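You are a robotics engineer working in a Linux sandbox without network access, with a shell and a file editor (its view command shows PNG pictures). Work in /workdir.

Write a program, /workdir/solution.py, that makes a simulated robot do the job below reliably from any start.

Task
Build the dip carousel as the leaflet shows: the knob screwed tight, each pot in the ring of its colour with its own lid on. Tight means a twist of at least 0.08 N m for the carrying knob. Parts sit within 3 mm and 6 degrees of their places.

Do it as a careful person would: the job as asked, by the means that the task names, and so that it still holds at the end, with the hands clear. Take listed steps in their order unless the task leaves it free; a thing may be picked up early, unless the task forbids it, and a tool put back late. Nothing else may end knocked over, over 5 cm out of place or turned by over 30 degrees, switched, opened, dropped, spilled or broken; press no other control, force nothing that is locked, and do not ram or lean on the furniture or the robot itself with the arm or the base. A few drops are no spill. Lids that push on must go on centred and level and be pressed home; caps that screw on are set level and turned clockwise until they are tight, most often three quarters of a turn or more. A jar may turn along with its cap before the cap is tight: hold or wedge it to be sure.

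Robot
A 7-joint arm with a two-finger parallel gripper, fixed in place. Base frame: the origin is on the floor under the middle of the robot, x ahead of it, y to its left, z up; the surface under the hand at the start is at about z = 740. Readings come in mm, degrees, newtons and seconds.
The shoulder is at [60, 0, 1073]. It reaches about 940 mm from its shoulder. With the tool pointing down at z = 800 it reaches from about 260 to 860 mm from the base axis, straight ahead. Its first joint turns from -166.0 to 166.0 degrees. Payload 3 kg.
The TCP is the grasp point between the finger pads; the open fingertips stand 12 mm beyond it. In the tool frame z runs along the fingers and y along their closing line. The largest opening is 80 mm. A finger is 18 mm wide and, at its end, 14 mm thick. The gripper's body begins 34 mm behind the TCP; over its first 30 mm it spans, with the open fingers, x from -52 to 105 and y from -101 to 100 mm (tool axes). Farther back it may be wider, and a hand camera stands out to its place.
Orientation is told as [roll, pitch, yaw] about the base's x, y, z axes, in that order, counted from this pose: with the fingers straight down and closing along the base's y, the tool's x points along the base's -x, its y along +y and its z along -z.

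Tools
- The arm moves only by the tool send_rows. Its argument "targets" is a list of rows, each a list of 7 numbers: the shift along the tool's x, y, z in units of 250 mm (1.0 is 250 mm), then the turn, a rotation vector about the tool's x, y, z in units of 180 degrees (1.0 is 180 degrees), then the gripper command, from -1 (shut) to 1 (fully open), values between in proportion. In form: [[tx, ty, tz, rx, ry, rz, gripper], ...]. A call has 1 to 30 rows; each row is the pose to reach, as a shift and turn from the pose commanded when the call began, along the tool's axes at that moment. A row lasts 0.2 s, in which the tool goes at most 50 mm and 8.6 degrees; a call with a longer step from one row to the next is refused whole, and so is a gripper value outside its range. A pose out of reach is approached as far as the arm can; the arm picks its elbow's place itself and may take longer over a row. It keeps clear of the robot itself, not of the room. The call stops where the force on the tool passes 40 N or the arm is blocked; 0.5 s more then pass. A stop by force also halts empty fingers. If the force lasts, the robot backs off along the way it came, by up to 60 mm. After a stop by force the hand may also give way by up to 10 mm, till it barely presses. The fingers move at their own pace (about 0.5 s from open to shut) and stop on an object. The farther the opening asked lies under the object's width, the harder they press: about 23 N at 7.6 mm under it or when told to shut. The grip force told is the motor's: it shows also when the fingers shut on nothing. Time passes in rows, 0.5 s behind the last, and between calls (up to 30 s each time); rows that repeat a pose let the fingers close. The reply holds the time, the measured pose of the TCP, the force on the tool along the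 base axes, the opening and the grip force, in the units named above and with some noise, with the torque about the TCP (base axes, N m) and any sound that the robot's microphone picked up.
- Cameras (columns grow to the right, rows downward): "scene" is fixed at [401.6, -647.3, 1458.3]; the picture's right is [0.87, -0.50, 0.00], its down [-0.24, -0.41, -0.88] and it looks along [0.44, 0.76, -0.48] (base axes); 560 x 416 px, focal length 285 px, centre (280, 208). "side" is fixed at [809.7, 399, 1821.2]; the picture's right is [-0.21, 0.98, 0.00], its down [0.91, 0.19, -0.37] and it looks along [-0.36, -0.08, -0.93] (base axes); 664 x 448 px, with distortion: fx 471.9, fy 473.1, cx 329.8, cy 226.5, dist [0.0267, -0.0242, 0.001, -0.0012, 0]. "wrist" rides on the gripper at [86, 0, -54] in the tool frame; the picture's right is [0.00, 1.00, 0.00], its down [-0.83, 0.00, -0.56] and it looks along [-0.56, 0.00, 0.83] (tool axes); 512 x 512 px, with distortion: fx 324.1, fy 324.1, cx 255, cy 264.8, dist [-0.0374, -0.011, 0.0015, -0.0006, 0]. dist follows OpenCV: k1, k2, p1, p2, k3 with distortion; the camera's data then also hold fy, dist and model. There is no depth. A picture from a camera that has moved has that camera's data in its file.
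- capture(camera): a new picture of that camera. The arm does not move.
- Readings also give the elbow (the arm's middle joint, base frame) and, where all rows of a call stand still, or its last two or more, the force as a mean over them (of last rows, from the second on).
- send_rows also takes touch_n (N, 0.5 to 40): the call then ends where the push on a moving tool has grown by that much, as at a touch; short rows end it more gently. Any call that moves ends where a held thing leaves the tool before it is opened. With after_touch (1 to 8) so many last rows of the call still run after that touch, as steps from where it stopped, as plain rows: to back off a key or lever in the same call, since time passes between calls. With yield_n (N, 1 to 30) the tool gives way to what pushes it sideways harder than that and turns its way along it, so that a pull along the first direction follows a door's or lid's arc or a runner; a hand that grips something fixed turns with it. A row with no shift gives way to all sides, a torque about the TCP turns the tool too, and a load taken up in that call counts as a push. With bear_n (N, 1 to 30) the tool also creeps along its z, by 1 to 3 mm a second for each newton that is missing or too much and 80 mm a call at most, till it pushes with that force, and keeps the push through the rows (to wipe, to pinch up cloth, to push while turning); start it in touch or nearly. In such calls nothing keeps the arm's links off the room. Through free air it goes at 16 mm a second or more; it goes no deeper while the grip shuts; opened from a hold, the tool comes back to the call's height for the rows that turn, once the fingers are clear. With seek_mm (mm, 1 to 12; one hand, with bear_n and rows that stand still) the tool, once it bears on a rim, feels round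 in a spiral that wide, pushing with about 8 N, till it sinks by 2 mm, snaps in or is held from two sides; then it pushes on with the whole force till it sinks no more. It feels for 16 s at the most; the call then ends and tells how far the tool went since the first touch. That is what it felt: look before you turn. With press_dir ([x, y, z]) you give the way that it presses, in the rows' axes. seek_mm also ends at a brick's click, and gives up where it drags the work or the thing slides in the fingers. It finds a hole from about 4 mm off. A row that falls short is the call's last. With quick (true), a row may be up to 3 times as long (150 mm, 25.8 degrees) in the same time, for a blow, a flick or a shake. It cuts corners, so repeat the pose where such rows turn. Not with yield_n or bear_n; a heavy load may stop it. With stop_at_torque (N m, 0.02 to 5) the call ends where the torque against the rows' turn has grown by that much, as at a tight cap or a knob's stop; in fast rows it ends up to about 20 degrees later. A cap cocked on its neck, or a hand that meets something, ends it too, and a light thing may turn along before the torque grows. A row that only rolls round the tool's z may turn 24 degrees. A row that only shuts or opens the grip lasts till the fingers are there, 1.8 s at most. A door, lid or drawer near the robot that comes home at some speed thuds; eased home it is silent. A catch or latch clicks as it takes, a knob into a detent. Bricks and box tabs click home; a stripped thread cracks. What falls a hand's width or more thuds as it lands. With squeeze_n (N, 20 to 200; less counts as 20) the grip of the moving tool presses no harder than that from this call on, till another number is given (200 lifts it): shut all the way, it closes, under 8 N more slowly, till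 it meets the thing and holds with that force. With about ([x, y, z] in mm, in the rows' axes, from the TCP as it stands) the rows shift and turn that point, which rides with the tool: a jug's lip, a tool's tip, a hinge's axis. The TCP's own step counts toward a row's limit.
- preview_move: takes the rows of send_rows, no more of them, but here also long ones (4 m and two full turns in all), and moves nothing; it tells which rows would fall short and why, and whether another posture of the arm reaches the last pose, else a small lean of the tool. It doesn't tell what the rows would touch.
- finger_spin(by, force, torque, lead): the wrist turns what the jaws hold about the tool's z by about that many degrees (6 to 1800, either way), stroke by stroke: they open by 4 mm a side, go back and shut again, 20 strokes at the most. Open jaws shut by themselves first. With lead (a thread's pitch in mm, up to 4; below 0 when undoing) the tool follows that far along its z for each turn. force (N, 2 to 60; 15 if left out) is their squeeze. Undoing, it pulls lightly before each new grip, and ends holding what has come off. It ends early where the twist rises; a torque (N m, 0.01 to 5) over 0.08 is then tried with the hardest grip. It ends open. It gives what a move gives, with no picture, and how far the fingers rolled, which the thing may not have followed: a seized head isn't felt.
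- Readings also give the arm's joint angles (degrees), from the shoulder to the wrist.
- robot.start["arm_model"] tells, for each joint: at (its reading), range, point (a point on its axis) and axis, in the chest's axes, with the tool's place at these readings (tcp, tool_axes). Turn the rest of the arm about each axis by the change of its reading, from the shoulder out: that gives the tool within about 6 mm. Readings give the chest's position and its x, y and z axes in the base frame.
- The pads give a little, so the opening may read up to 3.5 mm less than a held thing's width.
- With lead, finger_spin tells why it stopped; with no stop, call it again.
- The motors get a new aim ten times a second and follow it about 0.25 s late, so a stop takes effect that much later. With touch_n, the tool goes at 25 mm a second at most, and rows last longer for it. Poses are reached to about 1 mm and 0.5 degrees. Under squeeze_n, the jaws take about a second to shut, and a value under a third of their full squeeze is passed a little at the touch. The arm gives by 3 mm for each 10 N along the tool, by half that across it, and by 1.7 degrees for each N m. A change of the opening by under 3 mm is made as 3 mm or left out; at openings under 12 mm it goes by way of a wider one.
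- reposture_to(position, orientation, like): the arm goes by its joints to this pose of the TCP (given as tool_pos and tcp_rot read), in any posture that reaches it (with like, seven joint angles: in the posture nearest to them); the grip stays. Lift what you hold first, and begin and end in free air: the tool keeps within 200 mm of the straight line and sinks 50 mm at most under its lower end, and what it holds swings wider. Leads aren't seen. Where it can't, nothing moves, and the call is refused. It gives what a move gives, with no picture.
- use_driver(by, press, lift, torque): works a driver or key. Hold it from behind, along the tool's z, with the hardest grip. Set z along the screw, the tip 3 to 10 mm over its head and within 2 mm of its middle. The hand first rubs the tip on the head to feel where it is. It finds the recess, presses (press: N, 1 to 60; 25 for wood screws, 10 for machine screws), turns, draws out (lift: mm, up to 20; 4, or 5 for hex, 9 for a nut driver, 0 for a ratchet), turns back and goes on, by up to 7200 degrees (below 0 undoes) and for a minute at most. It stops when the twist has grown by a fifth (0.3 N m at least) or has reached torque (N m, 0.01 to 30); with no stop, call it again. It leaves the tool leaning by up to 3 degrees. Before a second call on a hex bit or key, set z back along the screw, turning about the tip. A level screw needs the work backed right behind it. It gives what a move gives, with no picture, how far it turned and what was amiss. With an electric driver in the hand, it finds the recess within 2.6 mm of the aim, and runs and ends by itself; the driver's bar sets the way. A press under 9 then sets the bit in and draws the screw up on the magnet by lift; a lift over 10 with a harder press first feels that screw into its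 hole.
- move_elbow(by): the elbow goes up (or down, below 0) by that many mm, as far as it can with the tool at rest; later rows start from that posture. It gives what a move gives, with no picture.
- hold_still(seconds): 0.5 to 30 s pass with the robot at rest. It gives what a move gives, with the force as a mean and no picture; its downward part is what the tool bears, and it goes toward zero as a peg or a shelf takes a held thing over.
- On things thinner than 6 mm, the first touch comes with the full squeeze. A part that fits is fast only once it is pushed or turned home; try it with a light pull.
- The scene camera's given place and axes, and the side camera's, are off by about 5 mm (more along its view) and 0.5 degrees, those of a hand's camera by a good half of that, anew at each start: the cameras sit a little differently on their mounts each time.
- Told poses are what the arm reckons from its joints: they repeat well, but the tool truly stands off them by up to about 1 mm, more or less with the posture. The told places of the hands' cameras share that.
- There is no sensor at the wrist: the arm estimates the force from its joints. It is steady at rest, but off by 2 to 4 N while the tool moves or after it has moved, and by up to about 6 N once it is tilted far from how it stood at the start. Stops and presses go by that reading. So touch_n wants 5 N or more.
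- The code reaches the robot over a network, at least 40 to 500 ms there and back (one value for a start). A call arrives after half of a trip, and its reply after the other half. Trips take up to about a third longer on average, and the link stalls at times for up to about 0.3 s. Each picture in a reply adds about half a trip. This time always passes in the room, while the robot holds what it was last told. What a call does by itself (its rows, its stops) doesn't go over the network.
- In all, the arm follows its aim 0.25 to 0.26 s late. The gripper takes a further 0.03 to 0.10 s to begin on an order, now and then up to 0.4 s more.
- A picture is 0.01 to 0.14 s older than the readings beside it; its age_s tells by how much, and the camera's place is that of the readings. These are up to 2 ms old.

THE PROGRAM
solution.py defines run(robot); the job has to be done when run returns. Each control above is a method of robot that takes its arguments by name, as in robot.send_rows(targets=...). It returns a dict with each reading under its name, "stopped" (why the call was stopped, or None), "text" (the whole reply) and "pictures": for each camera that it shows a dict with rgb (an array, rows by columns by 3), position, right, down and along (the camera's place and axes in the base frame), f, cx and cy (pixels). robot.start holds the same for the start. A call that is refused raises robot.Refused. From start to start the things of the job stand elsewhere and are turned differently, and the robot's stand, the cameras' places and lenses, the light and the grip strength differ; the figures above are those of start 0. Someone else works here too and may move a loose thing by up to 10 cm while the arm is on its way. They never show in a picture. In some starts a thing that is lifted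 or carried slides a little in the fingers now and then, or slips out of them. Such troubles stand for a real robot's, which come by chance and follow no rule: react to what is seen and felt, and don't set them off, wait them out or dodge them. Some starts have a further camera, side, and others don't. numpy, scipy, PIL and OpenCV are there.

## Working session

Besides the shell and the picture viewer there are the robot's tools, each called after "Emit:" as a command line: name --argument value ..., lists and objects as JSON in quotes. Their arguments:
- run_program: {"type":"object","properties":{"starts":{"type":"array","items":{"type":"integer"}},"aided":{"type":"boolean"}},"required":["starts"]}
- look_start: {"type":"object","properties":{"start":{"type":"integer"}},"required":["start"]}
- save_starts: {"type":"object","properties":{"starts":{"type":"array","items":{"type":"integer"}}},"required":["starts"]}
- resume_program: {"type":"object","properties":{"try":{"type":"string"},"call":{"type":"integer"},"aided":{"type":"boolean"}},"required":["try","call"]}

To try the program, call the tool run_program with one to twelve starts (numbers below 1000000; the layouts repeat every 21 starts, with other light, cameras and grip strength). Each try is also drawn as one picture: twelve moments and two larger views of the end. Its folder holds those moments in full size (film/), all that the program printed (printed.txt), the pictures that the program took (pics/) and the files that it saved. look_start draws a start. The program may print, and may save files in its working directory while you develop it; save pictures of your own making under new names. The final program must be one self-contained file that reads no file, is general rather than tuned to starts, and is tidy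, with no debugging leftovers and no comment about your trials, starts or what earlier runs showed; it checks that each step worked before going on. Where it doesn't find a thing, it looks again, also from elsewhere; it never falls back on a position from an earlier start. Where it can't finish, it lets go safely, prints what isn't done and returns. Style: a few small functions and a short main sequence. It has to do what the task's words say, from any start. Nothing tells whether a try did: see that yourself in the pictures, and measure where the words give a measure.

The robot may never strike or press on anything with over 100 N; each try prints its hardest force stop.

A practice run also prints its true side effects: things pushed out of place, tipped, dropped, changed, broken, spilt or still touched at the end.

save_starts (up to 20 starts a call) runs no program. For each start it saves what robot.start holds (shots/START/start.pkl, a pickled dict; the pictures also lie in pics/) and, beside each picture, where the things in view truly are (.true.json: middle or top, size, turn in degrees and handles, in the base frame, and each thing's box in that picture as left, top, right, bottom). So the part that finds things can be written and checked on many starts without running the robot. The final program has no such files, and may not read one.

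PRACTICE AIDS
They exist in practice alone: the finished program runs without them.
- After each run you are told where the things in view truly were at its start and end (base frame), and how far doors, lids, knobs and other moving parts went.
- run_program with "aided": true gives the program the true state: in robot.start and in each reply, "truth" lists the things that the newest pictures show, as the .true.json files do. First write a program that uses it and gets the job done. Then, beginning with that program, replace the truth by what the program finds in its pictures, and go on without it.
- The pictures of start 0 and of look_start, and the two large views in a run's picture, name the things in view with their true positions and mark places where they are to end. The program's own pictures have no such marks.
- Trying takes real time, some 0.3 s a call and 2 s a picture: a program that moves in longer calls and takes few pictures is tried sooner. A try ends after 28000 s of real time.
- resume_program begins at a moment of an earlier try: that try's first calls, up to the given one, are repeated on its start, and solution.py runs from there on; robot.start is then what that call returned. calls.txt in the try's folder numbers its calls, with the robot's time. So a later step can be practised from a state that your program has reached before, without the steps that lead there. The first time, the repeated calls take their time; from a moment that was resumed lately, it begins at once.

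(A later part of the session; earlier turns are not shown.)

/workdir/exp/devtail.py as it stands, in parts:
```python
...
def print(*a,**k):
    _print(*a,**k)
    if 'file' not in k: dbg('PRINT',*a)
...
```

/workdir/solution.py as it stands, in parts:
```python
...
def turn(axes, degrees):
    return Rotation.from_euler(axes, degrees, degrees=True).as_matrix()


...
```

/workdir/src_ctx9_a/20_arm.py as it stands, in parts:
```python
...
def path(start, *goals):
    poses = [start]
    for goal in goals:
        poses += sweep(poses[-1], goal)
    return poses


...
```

```bash
cd /workdir; cmp solution.py final_v2.py && echo same; ls runs/041_start302 runs/041_start302/film; ls runs/041_start302/pics | tail -n 4; ls runs/041_start302/pics | wc -l; cat runs/041_start302/printed.txt; head -n 3 runs/041_start302/calls.txt
```

```text
same
runs/041_start302:
calls.txt
film
film.png
pics
printed.txt
solution.py

runs/041_start302/film:
00_0s.png
01_46s.png
02_84s.png
03_138s.png
04_196s.png
05_323s.png
06_462s.png
07_645s.png
08_928s.png
09_1097s.png
10_1287s.png
11_1478s.png
553_wrist.json
553_wrist.png
556_wrist.json
556_wrist.png
286
the bearing is not where it was
the arm did not get to its pose (stopped in row 10: the held thing left the tool; the commanded pose is now the measured one)
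the arm did not get to its pose (out of reach)
the arm did not get to its pose (out of reach)
the hand met something on its way down
The carousel is built.
1 1.1 s send_rows
2 3.4 s send_rows
3 3.6 s capture
```

View /workdir/runs/041_start302/film.png

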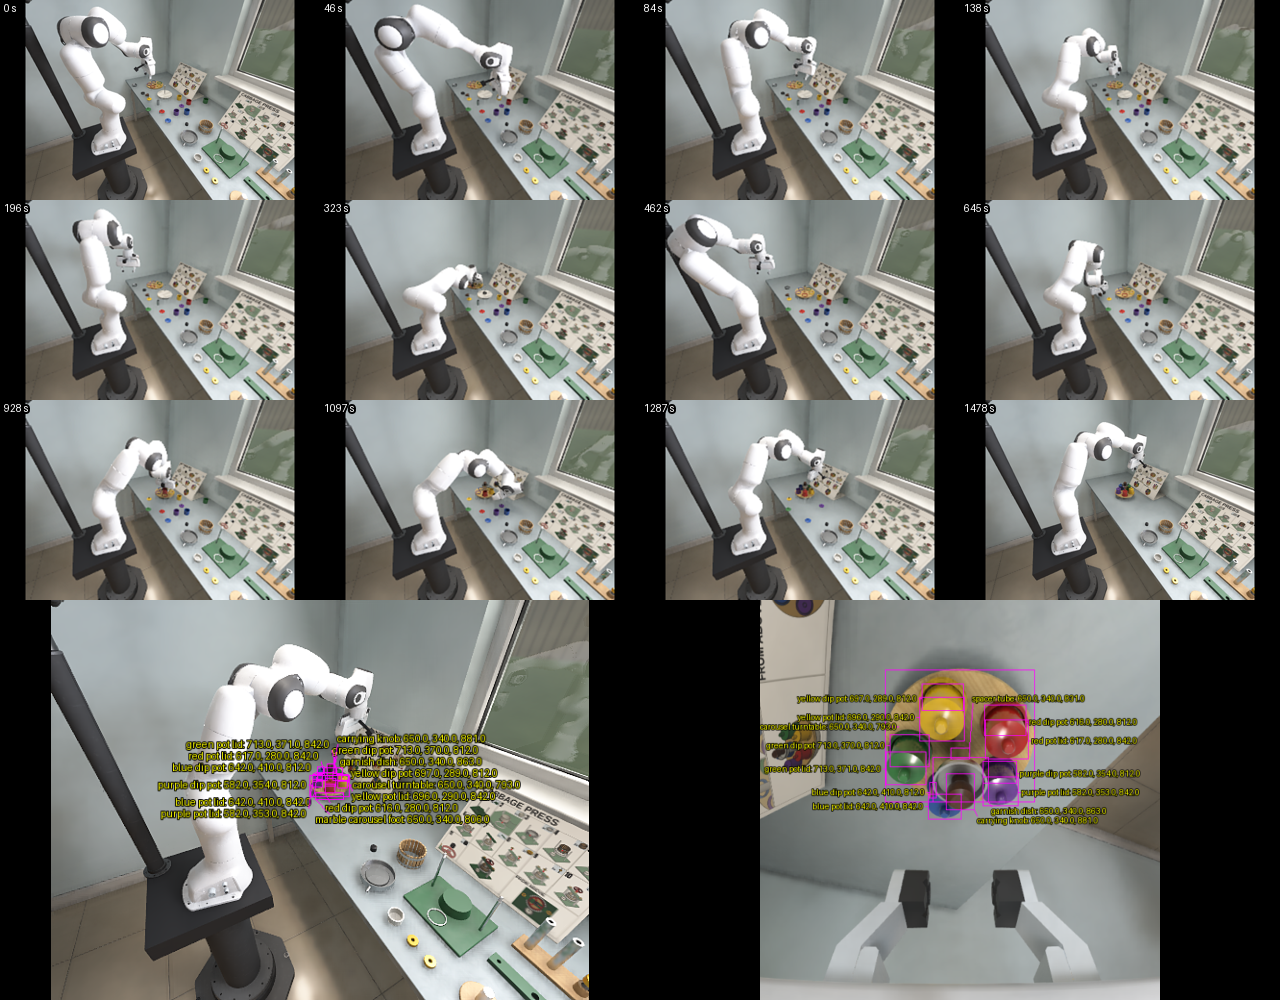

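Emit:
run_program --starts '[311,312,313,314,315,316,317,318,319,320]'

```text
start 311: the program ran to its end; ended at 1578 s after 543 calls; force stops 0; side effects: none; picture: runs/042_start311/film.png
truly, at the start (base frame, mm): bearing ring middle [408.0, 323.0, 747.0], turned -171.0 degrees; carousel turntable middle [590.0, 525.0, 753.0], turned -50.0 degrees; spacer tube middle [470.0, 753.0, 765.0], turned 116.0 degrees; garnish dish middle [397.0, 537.0, 747.0], turned -89.0 degrees; red dip pot middle [734.0, -136.0, 762.0], turned -31.0 degrees; red pot lid middle [441.0, 24.0, 755.0], turned 92.0 degrees; yellow dip pot middle [487.0, -89.0, 762.0], turned 119.0 degrees; yellow pot lid middle [651.0, 108.0, 755.0], turned 11.0 degrees; green dip pot middle [611.0, 16.0, 762.0], turned -168.0 degrees; green pot lid middle [462.0, 246.0, 755.0], turned 26.0 degrees; blue dip pot middle [573.0, -77.0, 762.0], turned -2.0 degrees; blue pot lid middle [526.0, 145.0, 755.0], turned 50.0 degrees; purple dip pot middle [708.0, 3.0, 762.0], turned 72.0 degrees; purple pot lid middle [518.0, 47.0, 755.0], turned 143.0 degrees; carrying knob middle [400.0, 137.0, 756.0], turned -39.0 degrees
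truly, at the end (base frame, mm): bearing ring middle [600.0, 291.0, 773.0], turned 169.0 degrees; carousel turntable middle [600.0, 291.0, 793.0], turned -74.0 degrees; spacer tube middle [600.0, 291.0, 831.0], turned -175.0 degrees; garnish dish middle [600.0, 290.0, 863.0], turned -120.0 degrees; red dip pot middle [533.0, 272.0, 812.0], turned -45.0 degrees; red pot lid middle [534.0, 272.0, 842.0], turned -158.0 degrees; yellow dip pot middle [597.0, 220.0, 812.0], turned 25.0 degrees; yellow pot lid middle [597.0, 220.0, 842.0], turned 1.0 degrees; green dip pot middle [666.0, 266.0, 812.0], turned 151.0 degrees; green pot lid middle [666.0, 267.0, 842.0], turned -174.0 degrees; blue dip pot middle [643.0, 345.0, 812.0], turned 48.0 degrees; blue pot lid middle [643.0, 345.0, 842.0], turned 69.0 degrees; purple dip pot middle [562.0, 349.0, 812.0], turned 112.0 degrees; purple pot lid middle [562.0, 349.0, 842.0], turned -177.0 degrees; carrying knob middle [600.0, 290.0, 881.0], turned -58.0 degrees; marble carousel foot middle [600.0, 290.0, 806.0], turned -90.0 degrees
the arm did not get to its pose (stopped in row 5: the held thing left the tool; the commanded pose is now the measured one)
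the arm did not get to its pose (stopped in row 3: the held thing left the tool; the commanded pose is now the measured one)
the purple pot is not where it was
The carousel is built.

start 312: the program ran to its end; ended at 1276 s after 493 calls; force stops 0; side effects: none; picture: runs/042_start312/film.png
truly, at the start (base frame, mm): bearing ring middle [513.0, 439.0, 747.0], turned 55.0 degrees; carousel turntable middle [705.0, 537.0, 753.0], turned -14.0 degrees; spacer tube middle [453.0, 296.0, 765.0], turned 52.0 degrees; garnish dish middle [515.0, 695.0, 747.0], turned -93.0 degrees; red dip pot middle [745.0, 55.0, 762.0], turned -92.0 degrees; red pot lid middle [624.0, 139.0, 755.0], turned 170.0 degrees; yellow dip pot middle [719.0, -158.0, 762.0], turned 176.0 degrees; yellow pot lid middle [521.0, 286.0, 755.0], turned -53.0 degrees; green dip pot middle [747.0, -37.0, 762.0], turned -92.0 degrees; green pot lid middle [739.0, 151.0, 755.0], turned -111.0 degrees; blue dip pot middle [852.0, -18.0, 762.0], turned 135.0 degrees; blue pot lid middle [634.0, 43.0, 755.0], turned -173.0 degrees; purple dip pot middle [799.0, -158.0, 762.0], turned 48.0 degrees; purple pot lid middle [528.0, 81.0, 755.0], turned -92.0 degrees; carrying knob middle [535.0, 586.0, 756.0], turned -85.0 degrees; wheel knob middle [635.0, -170.0, 751.0], turned -90.0 degrees
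truly, at the end (base frame, mm): bearing ring middle [700.0, 290.0, 773.0], turned 35.0 degrees; carousel turntable middle [700.0, 290.0, 793.0], turned -143.0 degrees; spacer tube middle [700.0, 290.0, 831.0], turned 43.0 degrees; garnish dish middle [700.0, 290.0, 863.0], turned -113.0 degrees; red dip pot middle [658.0, 345.0, 812.0], turned 14.0 degrees; red pot lid middle [658.0, 345.0, 842.0], turned -151.0 degrees; yellow dip pot middle [634.0, 267.0, 812.0], turned -83.0 degrees; yellow pot lid middle [635.0, 268.0, 842.0], turned 77.0 degrees; green dip pot middle [702.0, 220.0, 812.0], turned 169.0 degrees; green pot lid middle [702.0, 219.0, 842.0], turned -140.0 degrees; blue dip pot middle [768.0, 270.0, 812.0], turned 35.0 degrees; blue pot lid middle [767.0, 270.0, 842.0], turned 157.0 degrees; purple dip pot middle [740.0, 347.0, 812.0], turned 108.0 degrees; purple pot lid middle [741.0, 348.0, 842.0], turned -61.0 degrees; carrying knob middle [700.0, 290.0, 881.0], turned -43.0 degrees; marble carousel foot middle [700.0, 290.0, 806.0], turned -90.0 degrees
the arm did not get to its pose (stopped in row 3: the held thing left the tool; the commanded pose is now the measured one)
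the turntable is not where it was
The carousel is built.

start 313: the program ran to its end; ended at 942 s after 353 calls; force stops 0; side effects: none; picture: runs/042_start313/film.png
truly, at the start (base frame, mm): bearing ring middle [352.0, 372.0, 747.0], turned 78.0 degrees; carousel turntable middle [541.0, 438.0, 753.0], turned -54.0 degrees; spacer tube middle [357.0, 487.0, 765.0], turned -134.0 degrees; garnish dish middle [431.0, 669.0, 747.0], turned 123.0 degrees; red dip pot middle [560.0, -219.0, 762.0], turned -96.0 degrees; red pot lid middle [431.0, -141.0, 755.0], turned -8.0 degrees; yellow dip pot middle [516.0, -62.0, 762.0], turned 104.0 degrees; yellow pot lid middle [446.0, 41.0, 755.0], turned 102.0 degrees; green dip pot middle [317.0, 119.0, 762.0], turned 8.0 degrees; green pot lid middle [531.0, -139.0, 755.0], turned 3.0 degrees; blue dip pot middle [610.0, -72.0, 762.0], turned -14.0 degrees; blue pot lid middle [391.0, -49.0, 755.0], turned -113.0 degrees; purple dip pot middle [779.0, -74.0, 762.0], turned 9.0 degrees; purple pot lid middle [625.0, 49.0, 755.0], turned -61.0 degrees; carrying knob middle [327.0, 227.0, 756.0], turned -33.0 degrees; wheel knob middle [485.0, -270.0, 751.0], turned -90.0 degrees
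truly, at the end (base frame, mm): bearing ring middle [549.0, 189.0, 773.0], turned 47.0 degrees; carousel turntable middle [550.0, 190.0, 793.0], turned -75.0 degrees; spacer tube middle [550.0, 190.0, 831.0], turned -165.0 degrees; garnish dish middle [550.0, 190.0, 863.0], turned 83.0 degrees; red dip pot middle [483.0, 171.0, 812.0], turned 24.0 degrees; red pot lid middle [484.0, 171.0, 842.0], turned 143.0 degrees; yellow dip pot middle [546.0, 120.0, 812.0], turned 3.0 degrees; yellow pot lid middle [546.0, 121.0, 842.0], turned -9.0 degrees; green dip pot middle [616.0, 165.0, 812.0], turned -22.0 degrees; green pot lid middle [615.0, 165.0, 842.0], turned -17.0 degrees; blue dip pot middle [594.0, 244.0, 812.0], turned 26.0 degrees; blue pot lid middle [595.0, 244.0, 842.0], turned -72.0 degrees; purple dip pot middle [511.0, 249.0, 812.0], turned -91.0 degrees; purple pot lid middle [511.0, 248.0, 842.0], turned -111.0 degrees; carrying knob middle [550.0, 190.0, 881.0], turned -70.0 degrees; marble carousel foot middle [550.0, 190.0, 806.0], turned -91.0 degrees
The carousel is built.

start 314: the program ran to its end; ended at 1139 s after 421 calls; force stops 0; side effects: none; picture: runs/042_start314/film.png
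truly, at the start (base frame, mm): bearing ring middle [443.0, 427.0, 747.0], turned -25.0 degrees; carousel turntable middle [607.0, 580.0, 753.0], turned 93.0 degrees; spacer tube middle [377.0, 468.0, 765.0], turned -94.0 degrees; garnish dish middle [414.0, 728.0, 747.0], turned 43.0 degrees; red dip pot middle [474.0, 2.0, 762.0], turned -115.0 degrees; red pot lid middle [559.0, -8.0, 755.0], turned 12.0 degrees; yellow dip pot middle [851.0, -19.0, 762.0], turned -173.0 degrees; yellow pot lid middle [446.0, 287.0, 755.0], turned 4.0 degrees; green dip pot middle [720.0, 170.0, 762.0], turned 93.0 degrees; green pot lid middle [472.0, 196.0, 755.0], turned 88.0 degrees; blue dip pot middle [555.0, 111.0, 762.0], turned -177.0 degrees; blue pot lid middle [486.0, 86.0, 755.0], turned -96.0 degrees; purple dip pot middle [647.0, 77.0, 762.0], turned -22.0 degrees; purple pot lid middle [405.0, 85.0, 755.0], turned -133.0 degrees; carrying knob middle [644.0, 419.0, 756.0], turned -110.0 degrees; wheel knob middle [535.0, -170.0, 751.0], turned -90.0 degrees
truly, at the end (base frame, mm): bearing ring middle [600.0, 291.0, 773.0], turned -56.0 degrees; carousel turntable middle [600.0, 290.0, 793.0], turned 92.0 degrees; spacer tube middle [600.0, 290.0, 831.0], turned -125.0 degrees; garnish dish middle [600.0, 290.0, 863.0], turned 42.0 degrees; red dip pot middle [670.0, 293.0, 812.0], turned -176.0 degrees; red pot lid middle [670.0, 292.0, 842.0], turned 11.0 degrees; yellow dip pot middle [619.0, 358.0, 812.0], turned 57.0 degrees; yellow pot lid middle [619.0, 357.0, 842.0], turned 84.0 degrees; green dip pot middle [542.0, 329.0, 812.0], turned 113.0 degrees; green pot lid middle [542.0, 329.0, 842.0], turned 127.0 degrees; blue dip pot middle [545.0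, 247.0, 812.0], turned 105.0 degrees; blue pot lid middle [546.0, 247.0, 842.0], turned 34.0 degrees; purple dip pot middle [624.0, 224.0, 812.0], turned 18.0 degrees; purple pot lid middle [624.0, 225.0, 842.0], turned 137.0 degrees; carrying knob middle [600.0, 290.0, 881.0], turned -45.0 degrees; marble carousel foot middle [600.0, 290.0, 806.0], turned -90.0 degrees
the blue pot is not where it was
The carousel is built.

start 315: the program ran to its end; ended at 1025 s after 368 calls; force stops 0; side effects: none; picture: runs/042_start315/film.png
truly, at the start (base frame, mm): bearing ring middle [461.0, 718.0, 747.0], turned 106.0 degrees; carousel turntable middle [638.0, 666.0, 753.0], turned 82.0 degrees; spacer tube middle [627.0, 436.0, 765.0], turned 101.0 degrees; garnish dish middle [438.0, 562.0, 747.0], turned 57.0 degrees; red dip pot middle [782.0, -21.0, 762.0], turned 76.0 degrees; red pot lid middle [480.0, 118.0, 755.0], turned 78.0 degrees; yellow dip pot middle [522.0, -61.0, 762.0], turned 58.0 degrees; yellow pot lid middle [647.0, 49.0, 755.0], turned 150.0 degrees; green dip pot middle [595.0, 154.0, 762.0], turned 167.0 degrees; green pot lid middle [391.0, 113.0, 755.0], turned 72.0 degrees; blue dip pot middle [413.0, -38.0, 762.0], turned 48.0 degrees; blue pot lid middle [512.0, 439.0, 755.0], turned -18.0 degrees; purple dip pot middle [595.0, -133.0, 762.0], turned 91.0 degrees; purple pot lid middle [604.0, -39.0, 755.0], turned -94.0 degrees; carrying knob middle [424.0, 337.0, 756.0], turned 152.0 degrees
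truly, at the end (base frame, mm): bearing ring middle [600.0, 290.0, 773.0], turned 85.0 degrees; carousel turntable middle [600.0, 290.0, 793.0], turned -18.0 degrees; spacer tube middle [600.0, 290.0, 831.0], turned 131.0 degrees; garnish dish middle [600.0, 290.0, 863.0], turned 27.0 degrees; red dip pot middle [579.0, 225.0, 812.0], turned -95.0 degrees; red pot lid middle [579.0, 225.0, 842.0], turned -63.0 degrees; yellow dip pot middle [657.0, 249.0, 812.0], turned 8.0 degrees; yellow pot lid middle [656.0, 249.0, 842.0], turned 100.0 degrees; green dip pot middle [656.0, 330.0, 812.0], turned 176.0 degrees; green pot lid middle [657.0, 331.0, 842.0], turned -19.0 degrees; blue dip pot middle [578.0, 356.0, 812.0], turned 108.0 degrees; blue pot lid middle [578.0, 355.0, 842.0], turned -28.0 degrees; purple dip pot middle [530.0, 290.0, 812.0], turned -159.0 degrees; purple pot lid middle [531.0, 290.0, 842.0], turned 16.0 degrees; carrying knob middle [600.0, 290.0, 881.0], turned -74.0 degrees; carousel leaflet middle [834.0, 279.0, 873.0], turned -79.0 degrees
The carousel is built.

start 316: the program ran to its end; ended at 1207 s after 430 calls; force stops 0; side effects: none; picture: runs/042_start316/film.png
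truly, at the start (base frame, mm): bearing ring middle [411.0, 555.0, 747.0], turned 94.0 degrees; carousel turntable middle [602.0, 700.0, 753.0], turned -170.0 degrees; spacer tube middle [450.0, 323.0, 765.0], turned -60.0 degrees; garnish dish middle [415.0, 705.0, 747.0], turned -97.0 degrees; red dip pot middle [661.0, -46.0, 762.0], turned -156.0 degrees; red pot lid middle [490.0, 260.0, 755.0], turned 82.0 degrees; yellow dip pot middle [707.0, 68.0, 762.0], turned -126.0 degrees; yellow pot lid middle [447.0, 442.0, 755.0], turned -171.0 degrees; green dip pot middle [690.0, 261.0, 762.0], turned -71.0 degrees; green pot lid middle [393.0, 230.0, 755.0], turned 56.0 degrees; blue dip pot middle [569.0, 136.0, 762.0], turned -178.0 degrees; blue pot lid middle [457.0, 109.0, 755.0], turned 74.0 degrees; purple dip pot middle [698.0, 153.0, 762.0], turned 21.0 degrees; purple pot lid middle [470.0, 15.0, 755.0], turned 35.0 degrees; carrying knob middle [628.0, 196.0, 756.0], turned 175.0 degrees; wheel knob middle [535.0, -70.0, 751.0], turned -90.0 degrees
truly, at the end (base frame, mm): bearing ring middle [599.0, 391.0, 773.0], turned 73.0 degrees; carousel turntable middle [600.0, 390.0, 793.0], turned 69.0 degrees; spacer tube middle [600.0, 390.0, 831.0], turned -63.0 degrees; garnish dish middle [600.0, 390.0, 863.0], turned -117.0 degrees; red dip pot middle [664.0, 365.0, 812.0], turned -176.0 degrees; red pot lid middle [664.0, 365.0, 842.0], turned 13.0 degrees; yellow dip pot middle [643.0, 445.0, 812.0], turned -97.0 degrees; yellow pot lid middle [643.0, 444.0, 842.0], turned -101.0 degrees; green dip pot middle [562.0, 448.0, 812.0], turned -50.0 degrees; green pot lid middle [561.0, 448.0, 842.0], turned 66.0 degrees; blue dip pot middle [532.0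, 373.0, 812.0], turned 143.0 degrees; blue pot lid middle [532.0, 373.0, 842.0], turned 174.0 degrees; purple dip pot middle [596.0, 321.0, 812.0], turned 50.0 degrees; purple pot lid middle [595.0, 322.0, 842.0], turned -75.0 degrees; carrying knob middle [600.0, 390.0, 881.0], turned -35.0 degrees; marble carousel foot middle [600.0, 390.0, 806.0], turned -91.0 degrees
the dish is not where it was
The carousel is built.

start 317: the program ran to its end; ended at 1181 s after 427 calls; force stops 0; side effects: none; picture: runs/042_start317/film.png
truly, at the start (base frame, mm): bearing ring middle [398.0, 140.0, 747.0], turned -50.0 degrees; carousel turntable middle [134.0, 642.0, 753.0], turned 34.0 degrees; spacer tube middle [156.0, 337.0, 765.0], turned -54.0 degrees; garnish dish middle [319.0, 532.0, 747.0], turned -79.0 degrees; red dip pot middle [708.0, 116.0, 762.0], turned 100.0 degrees; red pot lid middle [343.0, 223.0, 755.0], turned 15.0 degrees; yellow dip pot middle [742.0, 336.0, 762.0], turned -108.0 degrees; yellow pot lid middle [221.0, 271.0, 755.0], turned -81.0 degrees; green dip pot middle [531.0, 339.0, 762.0], turned -39.0 degrees; green pot lid middle [557.0, 117.0, 755.0], turned 111.0 degrees; blue dip pot middle [481.0, 283.0, 762.0], turned 137.0 degrees; blue pot lid middle [621.0, 197.0, 755.0], turned -26.0 degrees; purple dip pot middle [819.0, 269.0, 762.0], turned 116.0 degrees; purple pot lid middle [474.0, 35.0, 755.0], turned 165.0 degrees; carrying knob middle [345.0, 105.0, 756.0], turned 122.0 degrees; wheel knob middle [675.0, 11.0, 751.0], turned -45.0 degrees
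truly, at the end (base frame, mm): bearing ring middle [396.0, 381.0, 773.0], turned -10.0 degrees; carousel turntable middle [396.0, 382.0, 793.0], turned -6.0 degrees; spacer tube middle [396.0, 382.0, 831.0], turned -54.0 degrees; garnish dish middle [396.0, 382.0, 863.0], turned 40.0 degrees; red dip pot middle [388.0, 314.0, 812.0], turned -101.0 degrees; red pot lid middle [388.0, 314.0, 842.0], turned -124.0 degrees; yellow dip pot middle [460.0, 352.0, 812.0], turned -58.0 degrees; yellow pot lid middle [459.0, 352.0, 842.0], turned -161.0 degrees; green dip pot middle [443.0, 433.0, 812.0], turned 80.0 degrees; green pot lid middle [443.0, 433.0, 842.0], turned 130.0 degrees; blue dip pot middle [362.0, 443.0, 812.0], turned -23.0 degrees; blue pot lid middle [362.0, 443.0, 842.0], turned 3.0 degrees; purple dip pot middle [328.0, 368.0, 812.0], turned 67.0 degrees; purple pot lid middle [329.0, 368.0, 842.0], turned -85.0 degrees; carrying knob middle [396.0, 382.0, 881.0], turned -40.0 degrees; marble carousel foot middle [396.0, 382.0, 806.0], turned -45.0 degrees
the blue lid is not where it was
The carousel is built.

start 318: the program ran to its end; ended at 1112 s after 418 calls; force stops 0; side effects: none; picture: runs/042_start318/film.png
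truly, at the start (base frame, mm): bearing ring middle [437.0, 440.0, 747.0], turned -70.0 degrees; carousel turntable middle [652.0, 546.0, 753.0], turned -47.0 degrees; spacer tube middle [457.0, 736.0, 765.0], turned -105.0 degrees; garnish dish middle [410.0, 562.0, 747.0], turned 59.0 degrees; red dip pot middle [713.0, -31.0, 762.0], turned 23.0 degrees; red pot lid middle [605.0, -104.0, 755.0], turned 130.0 degrees; yellow dip pot middle [839.0, -48.0, 762.0], turned -69.0 degrees; yellow pot lid middle [485.0, 271.0, 755.0], turned -36.0 degrees; green dip pot middle [727.0, 162.0, 762.0], turned -112.0 degrees; green pot lid middle [507.0, 164.0, 755.0], turned -123.0 degrees; blue dip pot middle [627.0, 142.0, 762.0], turned -177.0 degrees; blue pot lid middle [439.0, 63.0, 755.0], turned 44.0 degrees; purple dip pot middle [759.0, 73.0, 762.0], turned 57.0 degrees; purple pot lid middle [614.0, 18.0, 755.0], turned 17.0 degrees; carrying knob middle [495.0, 354.0, 756.0], turned -38.0 degrees; wheel knob middle [585.0, -170.0, 751.0], turned -90.0 degrees
truly, at the end (base frame, mm): bearing ring middle [651.0, 290.0, 773.0], turned -90.0 degrees; carousel turntable middle [650.0, 291.0, 793.0], turned -27.0 degrees; spacer tube middle [650.0, 291.0, 831.0], turned -135.0 degrees; garnish dish middle [650.0, 290.0, 863.0], turned 27.0 degrees; red dip pot middle [619.0, 229.0, 812.0], turned -167.0 degrees; red pot lid middle [619.0, 230.0, 842.0], turned -50.0 degrees; yellow dip pot middle [699.0, 241.0, 812.0], turned -119.0 degrees; yellow pot lid middle [699.0, 242.0, 842.0], turned -86.0 degrees; green dip pot middle [712.0, 322.0, 812.0], turned 157.0 degrees; green pot lid middle [712.0, 322.0, 842.0], turned 69.0 degrees; blue dip pot middle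 [638.0, 359.0, 812.0], turned -107.0 degrees; blue pot lid middle [637.0, 358.0, 842.0], turned 59.0 degrees; purple dip pot middle [580.0, 300.0, 812.0], turned 7.0 degrees; purple pot lid middle [581.0, 300.0, 842.0], turned 107.0 degrees; carrying knob middle [650.0, 290.0, 881.0], turned -61.0 degrees; marble carousel foot middle [650.0, 290.0, 806.0], turned -90.0 degrees
the arm did not get to its pose (stopped in row 7: the held thing left the tool; the commanded pose is now the measured one)
The carousel is built.

start 319: the program ran to its end; ended at 1115 s after 425 calls; force stops 0; side effects: none; picture: runs/042_start319/film.png
truly, at the start (base frame, mm): bearing ring middle [393.0, 528.0, 747.0], turned 173.0 degrees; carousel turntable middle [590.0, 625.0, 753.0], turned -50.0 degrees; spacer tube middle [376.0, 444.0, 765.0], turned -125.0 degrees; garnish dish middle [390.0, 667.0, 747.0], turned -87.0 degrees; red dip pot middle [426.0, 157.0, 762.0], turned 77.0 degrees; red pot lid middle [841.0, 54.0, 755.0], turned 57.0 degrees; yellow dip pot middle [608.0, 138.0, 762.0], turned -100.0 degrees; yellow pot lid middle [448.0, 410.0, 755.0], turned 92.0 degrees; green dip pot middle [707.0, 228.0, 762.0], turned -70.0 degrees; green pot lid middle [423.0, 292.0, 755.0], turned 78.0 degrees; blue dip pot middle [523.0, 243.0, 762.0], turned 44.0 degrees; blue pot lid middle [714.0, 135.0, 755.0], turned 111.0 degrees; purple dip pot middle [561.0, -9.0, 762.0], turned 63.0 degrees; purple pot lid middle [534.0, 116.0, 755.0], turned -91.0 degrees; carrying knob middle [385.0, 374.0, 756.0], turned 74.0 degrees; wheel knob middle [535.0, -70.0, 751.0], turned -90.0 degrees
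truly, at the end (base frame, mm): bearing ring middle [600.0, 390.0, 773.0], turned 152.0 degrees; carousel turntable middle [600.0, 390.0, 793.0], turned -50.0 degrees; spacer tube middle [600.0, 390.0, 831.0], turned -145.0 degrees; garnish dish middle [600.0, 390.0, 863.0], turned -117.0 degrees; red dip pot middle [547.0, 345.0, 812.0], turned 27.0 degrees; red pot lid middle [548.0, 345.0, 842.0], turned 87.0 degrees; yellow dip pot middle [627.0, 325.0, 812.0], turned -71.0 degrees; yellow pot lid middle [627.0, 325.0, 842.0], turned 42.0 degrees; green dip pot middle [669.0, 395.0, 812.0], turned -30.0 degrees; green pot lid middle [669.0, 396.0, 842.0], turned 38.0 degrees; blue dip pot middle [617.0, 458.0, 812.0], turned 83.0 degrees; blue pot lid middle [617.0, 458.0, 842.0], turned 161.0 degrees; purple dip pot middle [540.0, 427.0, 812.0], turned -27.0 degrees; purple pot lid middle [540.0, 426.0, 842.0], turned -31.0 degrees; carrying knob middle [600.0, 390.0, 881.0], turned -36.0 degrees; marble carousel foot middle [600.0, 390.0, 806.0], turned -90.0 degrees
the arm did not get to its pose (stopped in row 8: the held thing left the tool; the commanded pose is now the measured one)
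The carousel is built.

start 320: the program ran to its end; ended at 1166 s after 423 calls; force stops 0; side effects: none; picture: runs/042_start320/film.png
truly, at the start (base frame, mm): bearing ring middle [543.0, 436.0, 747.0], turned 91.0 degrees; carousel turntable middle [729.0, 492.0, 753.0], turned 149.0 degrees; spacer tube middle [628.0, 281.0, 765.0], turned -10.0 degrees; garnish dish middle [532.0, 641.0, 747.0], turned -173.0 degrees; red dip pot middle [777.0, -37.0, 762.0], turned -120.0 degrees; red pot lid middle [884.0, 6.0, 755.0], turned -128.0 degrees; yellow dip pot middle [786.0, 92.0, 762.0], turned -42.0 degrees; yellow pot lid middle [527.0, 356.0, 755.0], turned 16.0 degrees; green dip pot middle [638.0, -148.0, 762.0], turned -163.0 degrees; green pot lid middle [608.0, 170.0, 755.0], turned -122.0 degrees; blue dip pot middle [781.0, -130.0, 762.0], turned 47.0 degrees; blue pot lid middle [548.0, 53.0, 755.0], turned 54.0 degrees; purple dip pot middle [568.0, -65.0, 762.0], turned -150.0 degrees; purple pot lid middle [672.0, -36.0, 755.0], turned -19.0 degrees; carrying knob middle [640.0, 92.0, 756.0], turned 16.0 degrees; wheel knob middle [685.0, -220.0, 751.0], turned -90.0 degrees
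truly, at the end (base frame, mm): bearing ring middle [750.0, 240.0, 773.0], turned 84.0 degrees; carousel turntable middle [750.0, 240.0, 793.0], turned 138.0 degrees; spacer tube middle [750.0, 240.0, 831.0], turned 60.0 degrees; garnish dish middle [750.0, 240.0, 863.0], turned 167.0 degrees; red dip pot middle [795.0, 292.0, 812.0], turned -135.0 degrees; red pot lid middle [795.0, 292.0, 842.0], turned -118.0 degrees; yellow dip pot middle [715.0, 300.0, 812.0], turned -30.0 degrees; yellow pot lid middle [715.0, 300.0, 842.0], turned 26.0 degrees; green dip pot middle [682.0, 225.0, 812.0], turned -162.0 degrees; green pot lid middle [683.0, 225.0, 842.0], turned -11.0 degrees; blue dip pot middle [743.0, 170.0, 812.0], turned 107.0 degrees; blue pot lid middle [743.0, 170.0, 842.0], turned -56.0 degrees; purple dip pot middle [813.0, 212.0, 812.0], turned 141.0 degrees; purple pot lid middle [813.0, 212.0, 842.0], turned -49.0 degrees; carrying knob middle [750.0, 240.0, 881.0], turned -55.0 degrees; marble carousel foot middle [750.0, 240.0, 806.0], turned -91.0 degrees
the bearing is not where it was
The carousel is built.
```

```bash
cd /workdir; python - <<'E'
import glob,cv2,numpy as np,os
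ims=[]
for d in sorted(glob.glob('runs/04[12]_start*')):
    fs=sorted(glob.glob(d+'/pics/*_wrist.png'),key=lambda f:int(os.path.basename(f).split('_')[0]))
    im=cv2.imread(fs[-1])[110:430,96:416].copy(); cv2.putText(im,d[-3:],(5,22),0,.7,(0,255,255),2); ims.append(im)
while len(ims)%6: ims.append(ims[0]*0)
cv2.imwrite('v/end.png',np.vstack([np.hstack(ims[i:i+6]) for i in range(0,len(ims),6)]))
E
grep -c "held thing left" runs/04[12]_*/printed.txt | grep -v ":0"; cat runs/04[12]_*/printed.txt | sed 's/stopped in row [0-9]*/stopped/; s/the .* is not where it was/X is not where it was/' | sort | uniq -c; grep -h tighten runs/03[45]*/log.txt | cut -c1-220 | head -n 3
```

```text
runs/041_start300/printed.txt:1
runs/041_start302/printed.txt:1
runs/041_start303/printed.txt:2
runs/041_start305/printed.txt:1
runs/041_start307/printed.txt:1
runs/042_start311/printed.txt:2
runs/042_start312/printed.txt:1
runs/042_start318/printed.txt:1
runs/042_start319/printed.txt:1
     21 The carousel is built.
     11 X is not where it was
      2 the arm did not get to its pose (out of reach)
     11 the arm did not get to its pose (stopped: the held thing left the tool; the commanded pose is now the measured one)
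      1 the carousel seems to have been moved
      1 the hand met something on its way down
      1 the turntable lies askew in the jaws
#178 p47 t556 tighten stopped in row 3: the torque grew by the amount asked; the commanded pose is now the measured one -1.22 [0.22 -0.10 0.16] T[600, 290, 881] y-44 t0
#181 p47 t554 tighten stopped in row 3: the torque grew by the amount asked; the commanded pose is now the measured one -3.80 [-0.03 0.05 -0.43] T[600, 290, 881] y-75 t0
#182 p47 t602 tighten stopped in row 2: the torque grew by the amount asked; the commanded pose is now the measured one -0.96 [-0.10 0.01 -0.20] T[600, 390, 881] y-45 t0
```

View /workdir/v/end.png

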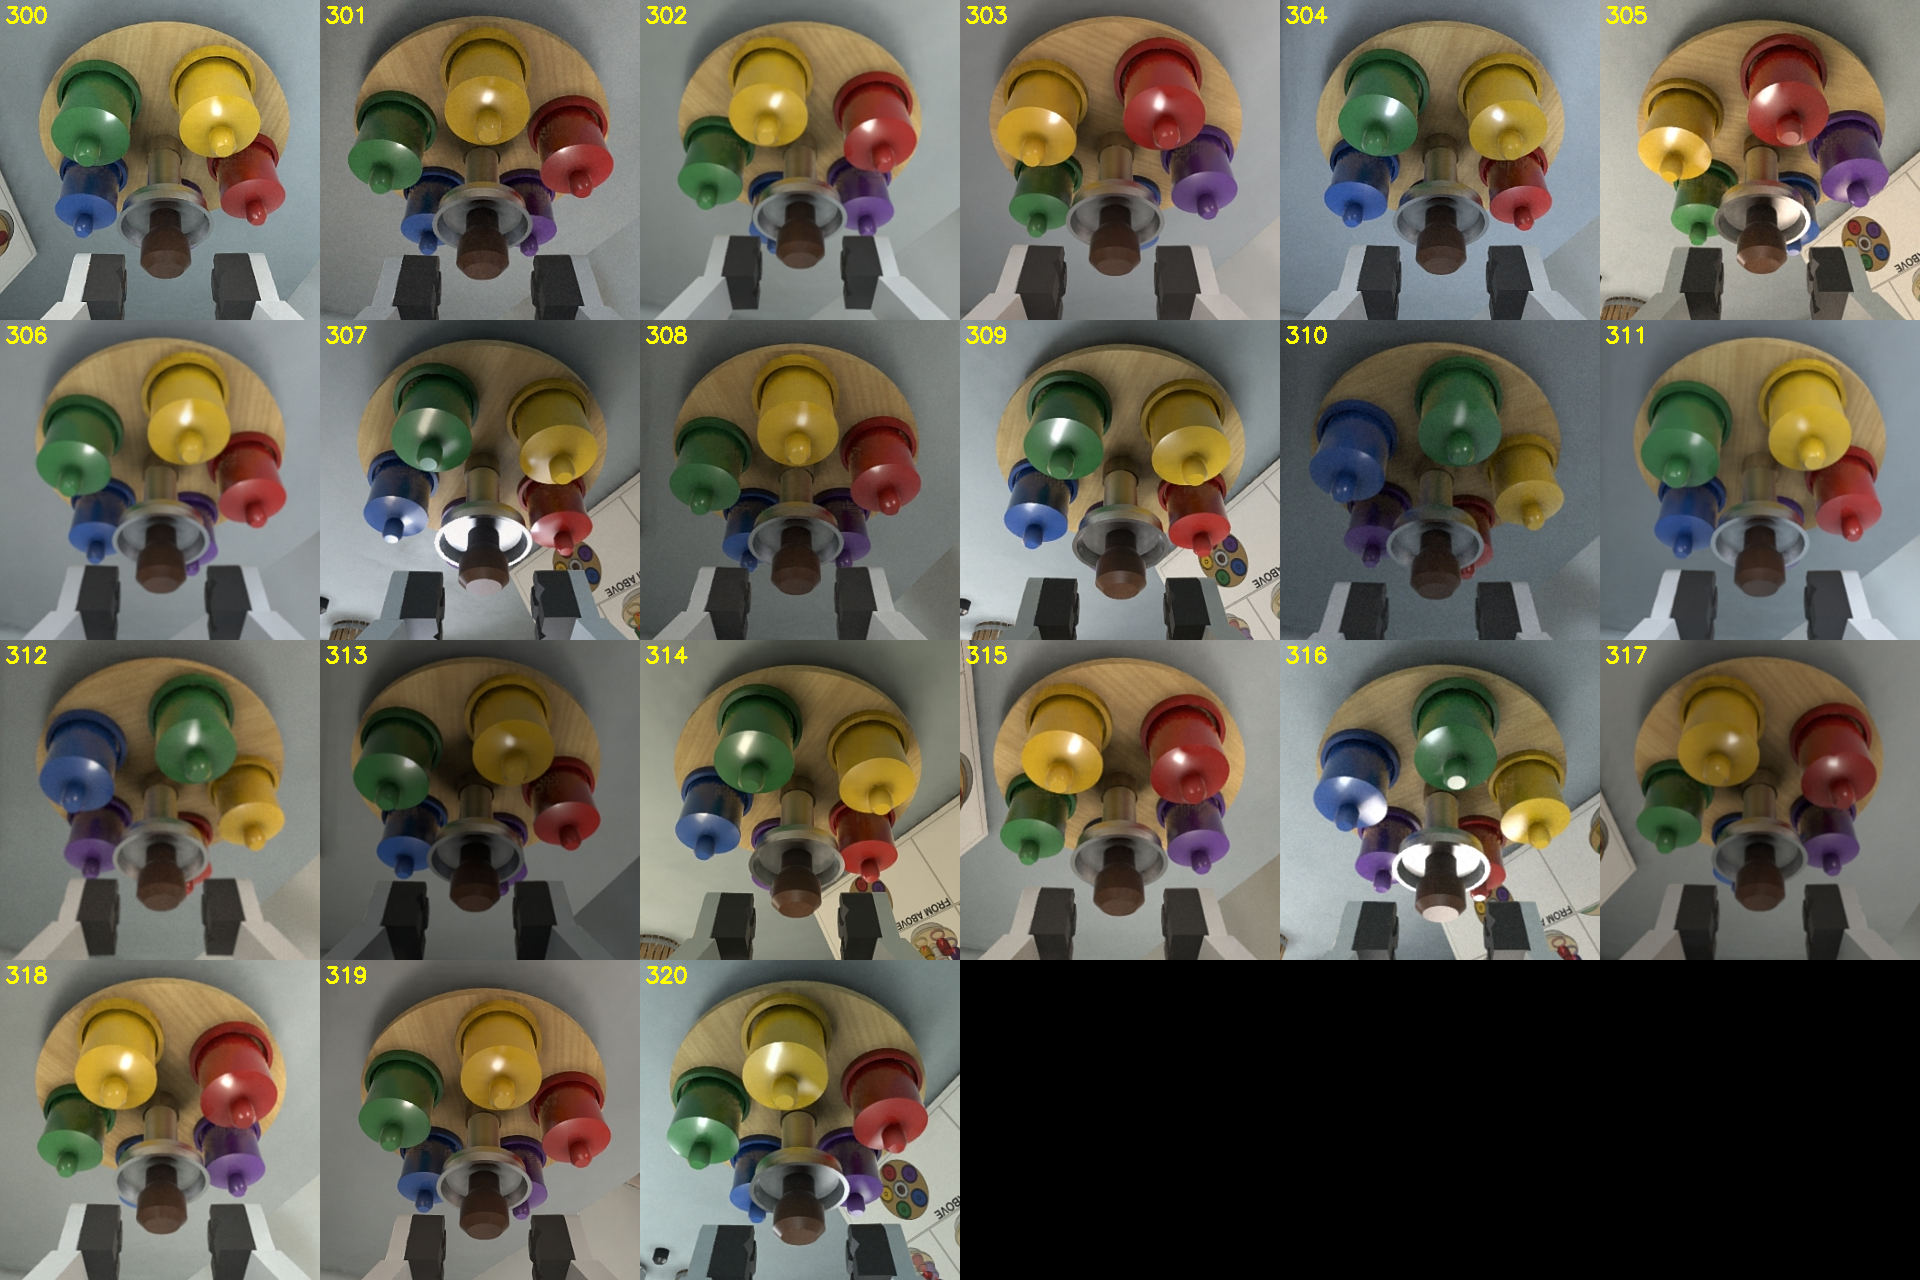

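```bash
cd /workdir; grep -h " spin " runs/035_start26[34]/log.txt | cut -c1-260; python - <<'E'
import glob,re,numpy as np
from collections import Counter
z=[];why=Counter();last=Counter();turn=[]
for f in glob.glob('/workdir/runs/03[45]*/log.txt'):
    L=open(f).read().split('\n')
    t=[l for l in L if ' tighten ' in l][-1]; s=[l for l in L if ' spin ' in l][-1]
    why[re.sub(r'row \d+','row',t.split('tighten ')[1].split(';')[0])]+=1
    last[re.sub(r'[\d.]+','N',s.split(' spin ')[1].split('[')[0])[:110]]+=1
    z.append(float(re.findall(r'\[([^\]]*)\]',t)[0].split()[2])); turn.append(float(t.split('measured one ')[1].split()[0]))
print(why,last,sep='\n'); print(np.sort(z)); print(np.sort(turn))
E
diff <(sed -n '/^def spin_knob/,/^def free_hand/p' src/60_job.py | grep -v '#dbg$') <(sed -n '/^def spin_knob/,/^def free_hand/p' runs/035_start263/solution.py | grep -v '#dbg$') && echo "same knob code"; cmp solution.py runs/042_start320/solution.py && cmp solution.py runs/041_start300/solution.py && echo "final file is the tried one"
```

```text
#203 p69 t537 spin None [650.10 290.20 896.70] 70.70 -0.20 47.30 T[650, 290, 887] y176 t0
#205 p69 t580 spin None [650.10 290.30 895.20] 70.20 0.20 47.30 T[650, 290, 885] y-4 t0
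#207 p69 t622 spin None [650.10 290.10 893.70] 69.59 0.30 47.30 T[650, 290, 883] y175 t0
#209 p69 t663 spin the twist at the wrist rose to the torque asked for [649.70 290.40 892.00] -3.70 -0.20 47.10 T[650, 290, 881] y56 t0
#149 p44 t382 spin None [649.60 339.40 895.90] 74.90 -0.20 47.50 T[650, 340, 887] y60 t0
#151 p44 t424 spin None [649.90 339.90 892.70] 74.61 -0.40 47.50 T[650, 340, 885] y-120 t0
#153 p44 t466 spin None [649.90 340.60 890.80] 74.10 0.40 47.50 T[650, 340, 883] y59 t0
#155 p44 t507 spin the twist at the wrist rose to the torque asked for [650.00 339.70 890.20] 2.40 -0.20 47.50 T[650, 339, 881] y-61 t0
Counter({'stopped in row: the torque grew by the amount asked': 24})
Counter({'the twist at the wrist rose to the torque asked for ': 24})
[-0.43 -0.2  -0.17 -0.12 -0.1  -0.1  -0.07 -0.06 -0.05 -0.04 -0.03 -0.02
 -0.02  0.    0.06  0.08  0.1   0.11  0.11  0.11  0.12  0.12  0.16  0.2 ]
[-16.41 -11.29  -9.74  -8.23  -3.8   -3.03  -2.83  -2.78  -2.5   -2.45
  -1.41  -1.38  -1.29  -1.25  -1.22  -1.18  -1.1   -1.07  -1.06  -1.
  -0.96  -0.76  -0.54  -0.46]
same knob code
final file is the tried one
```

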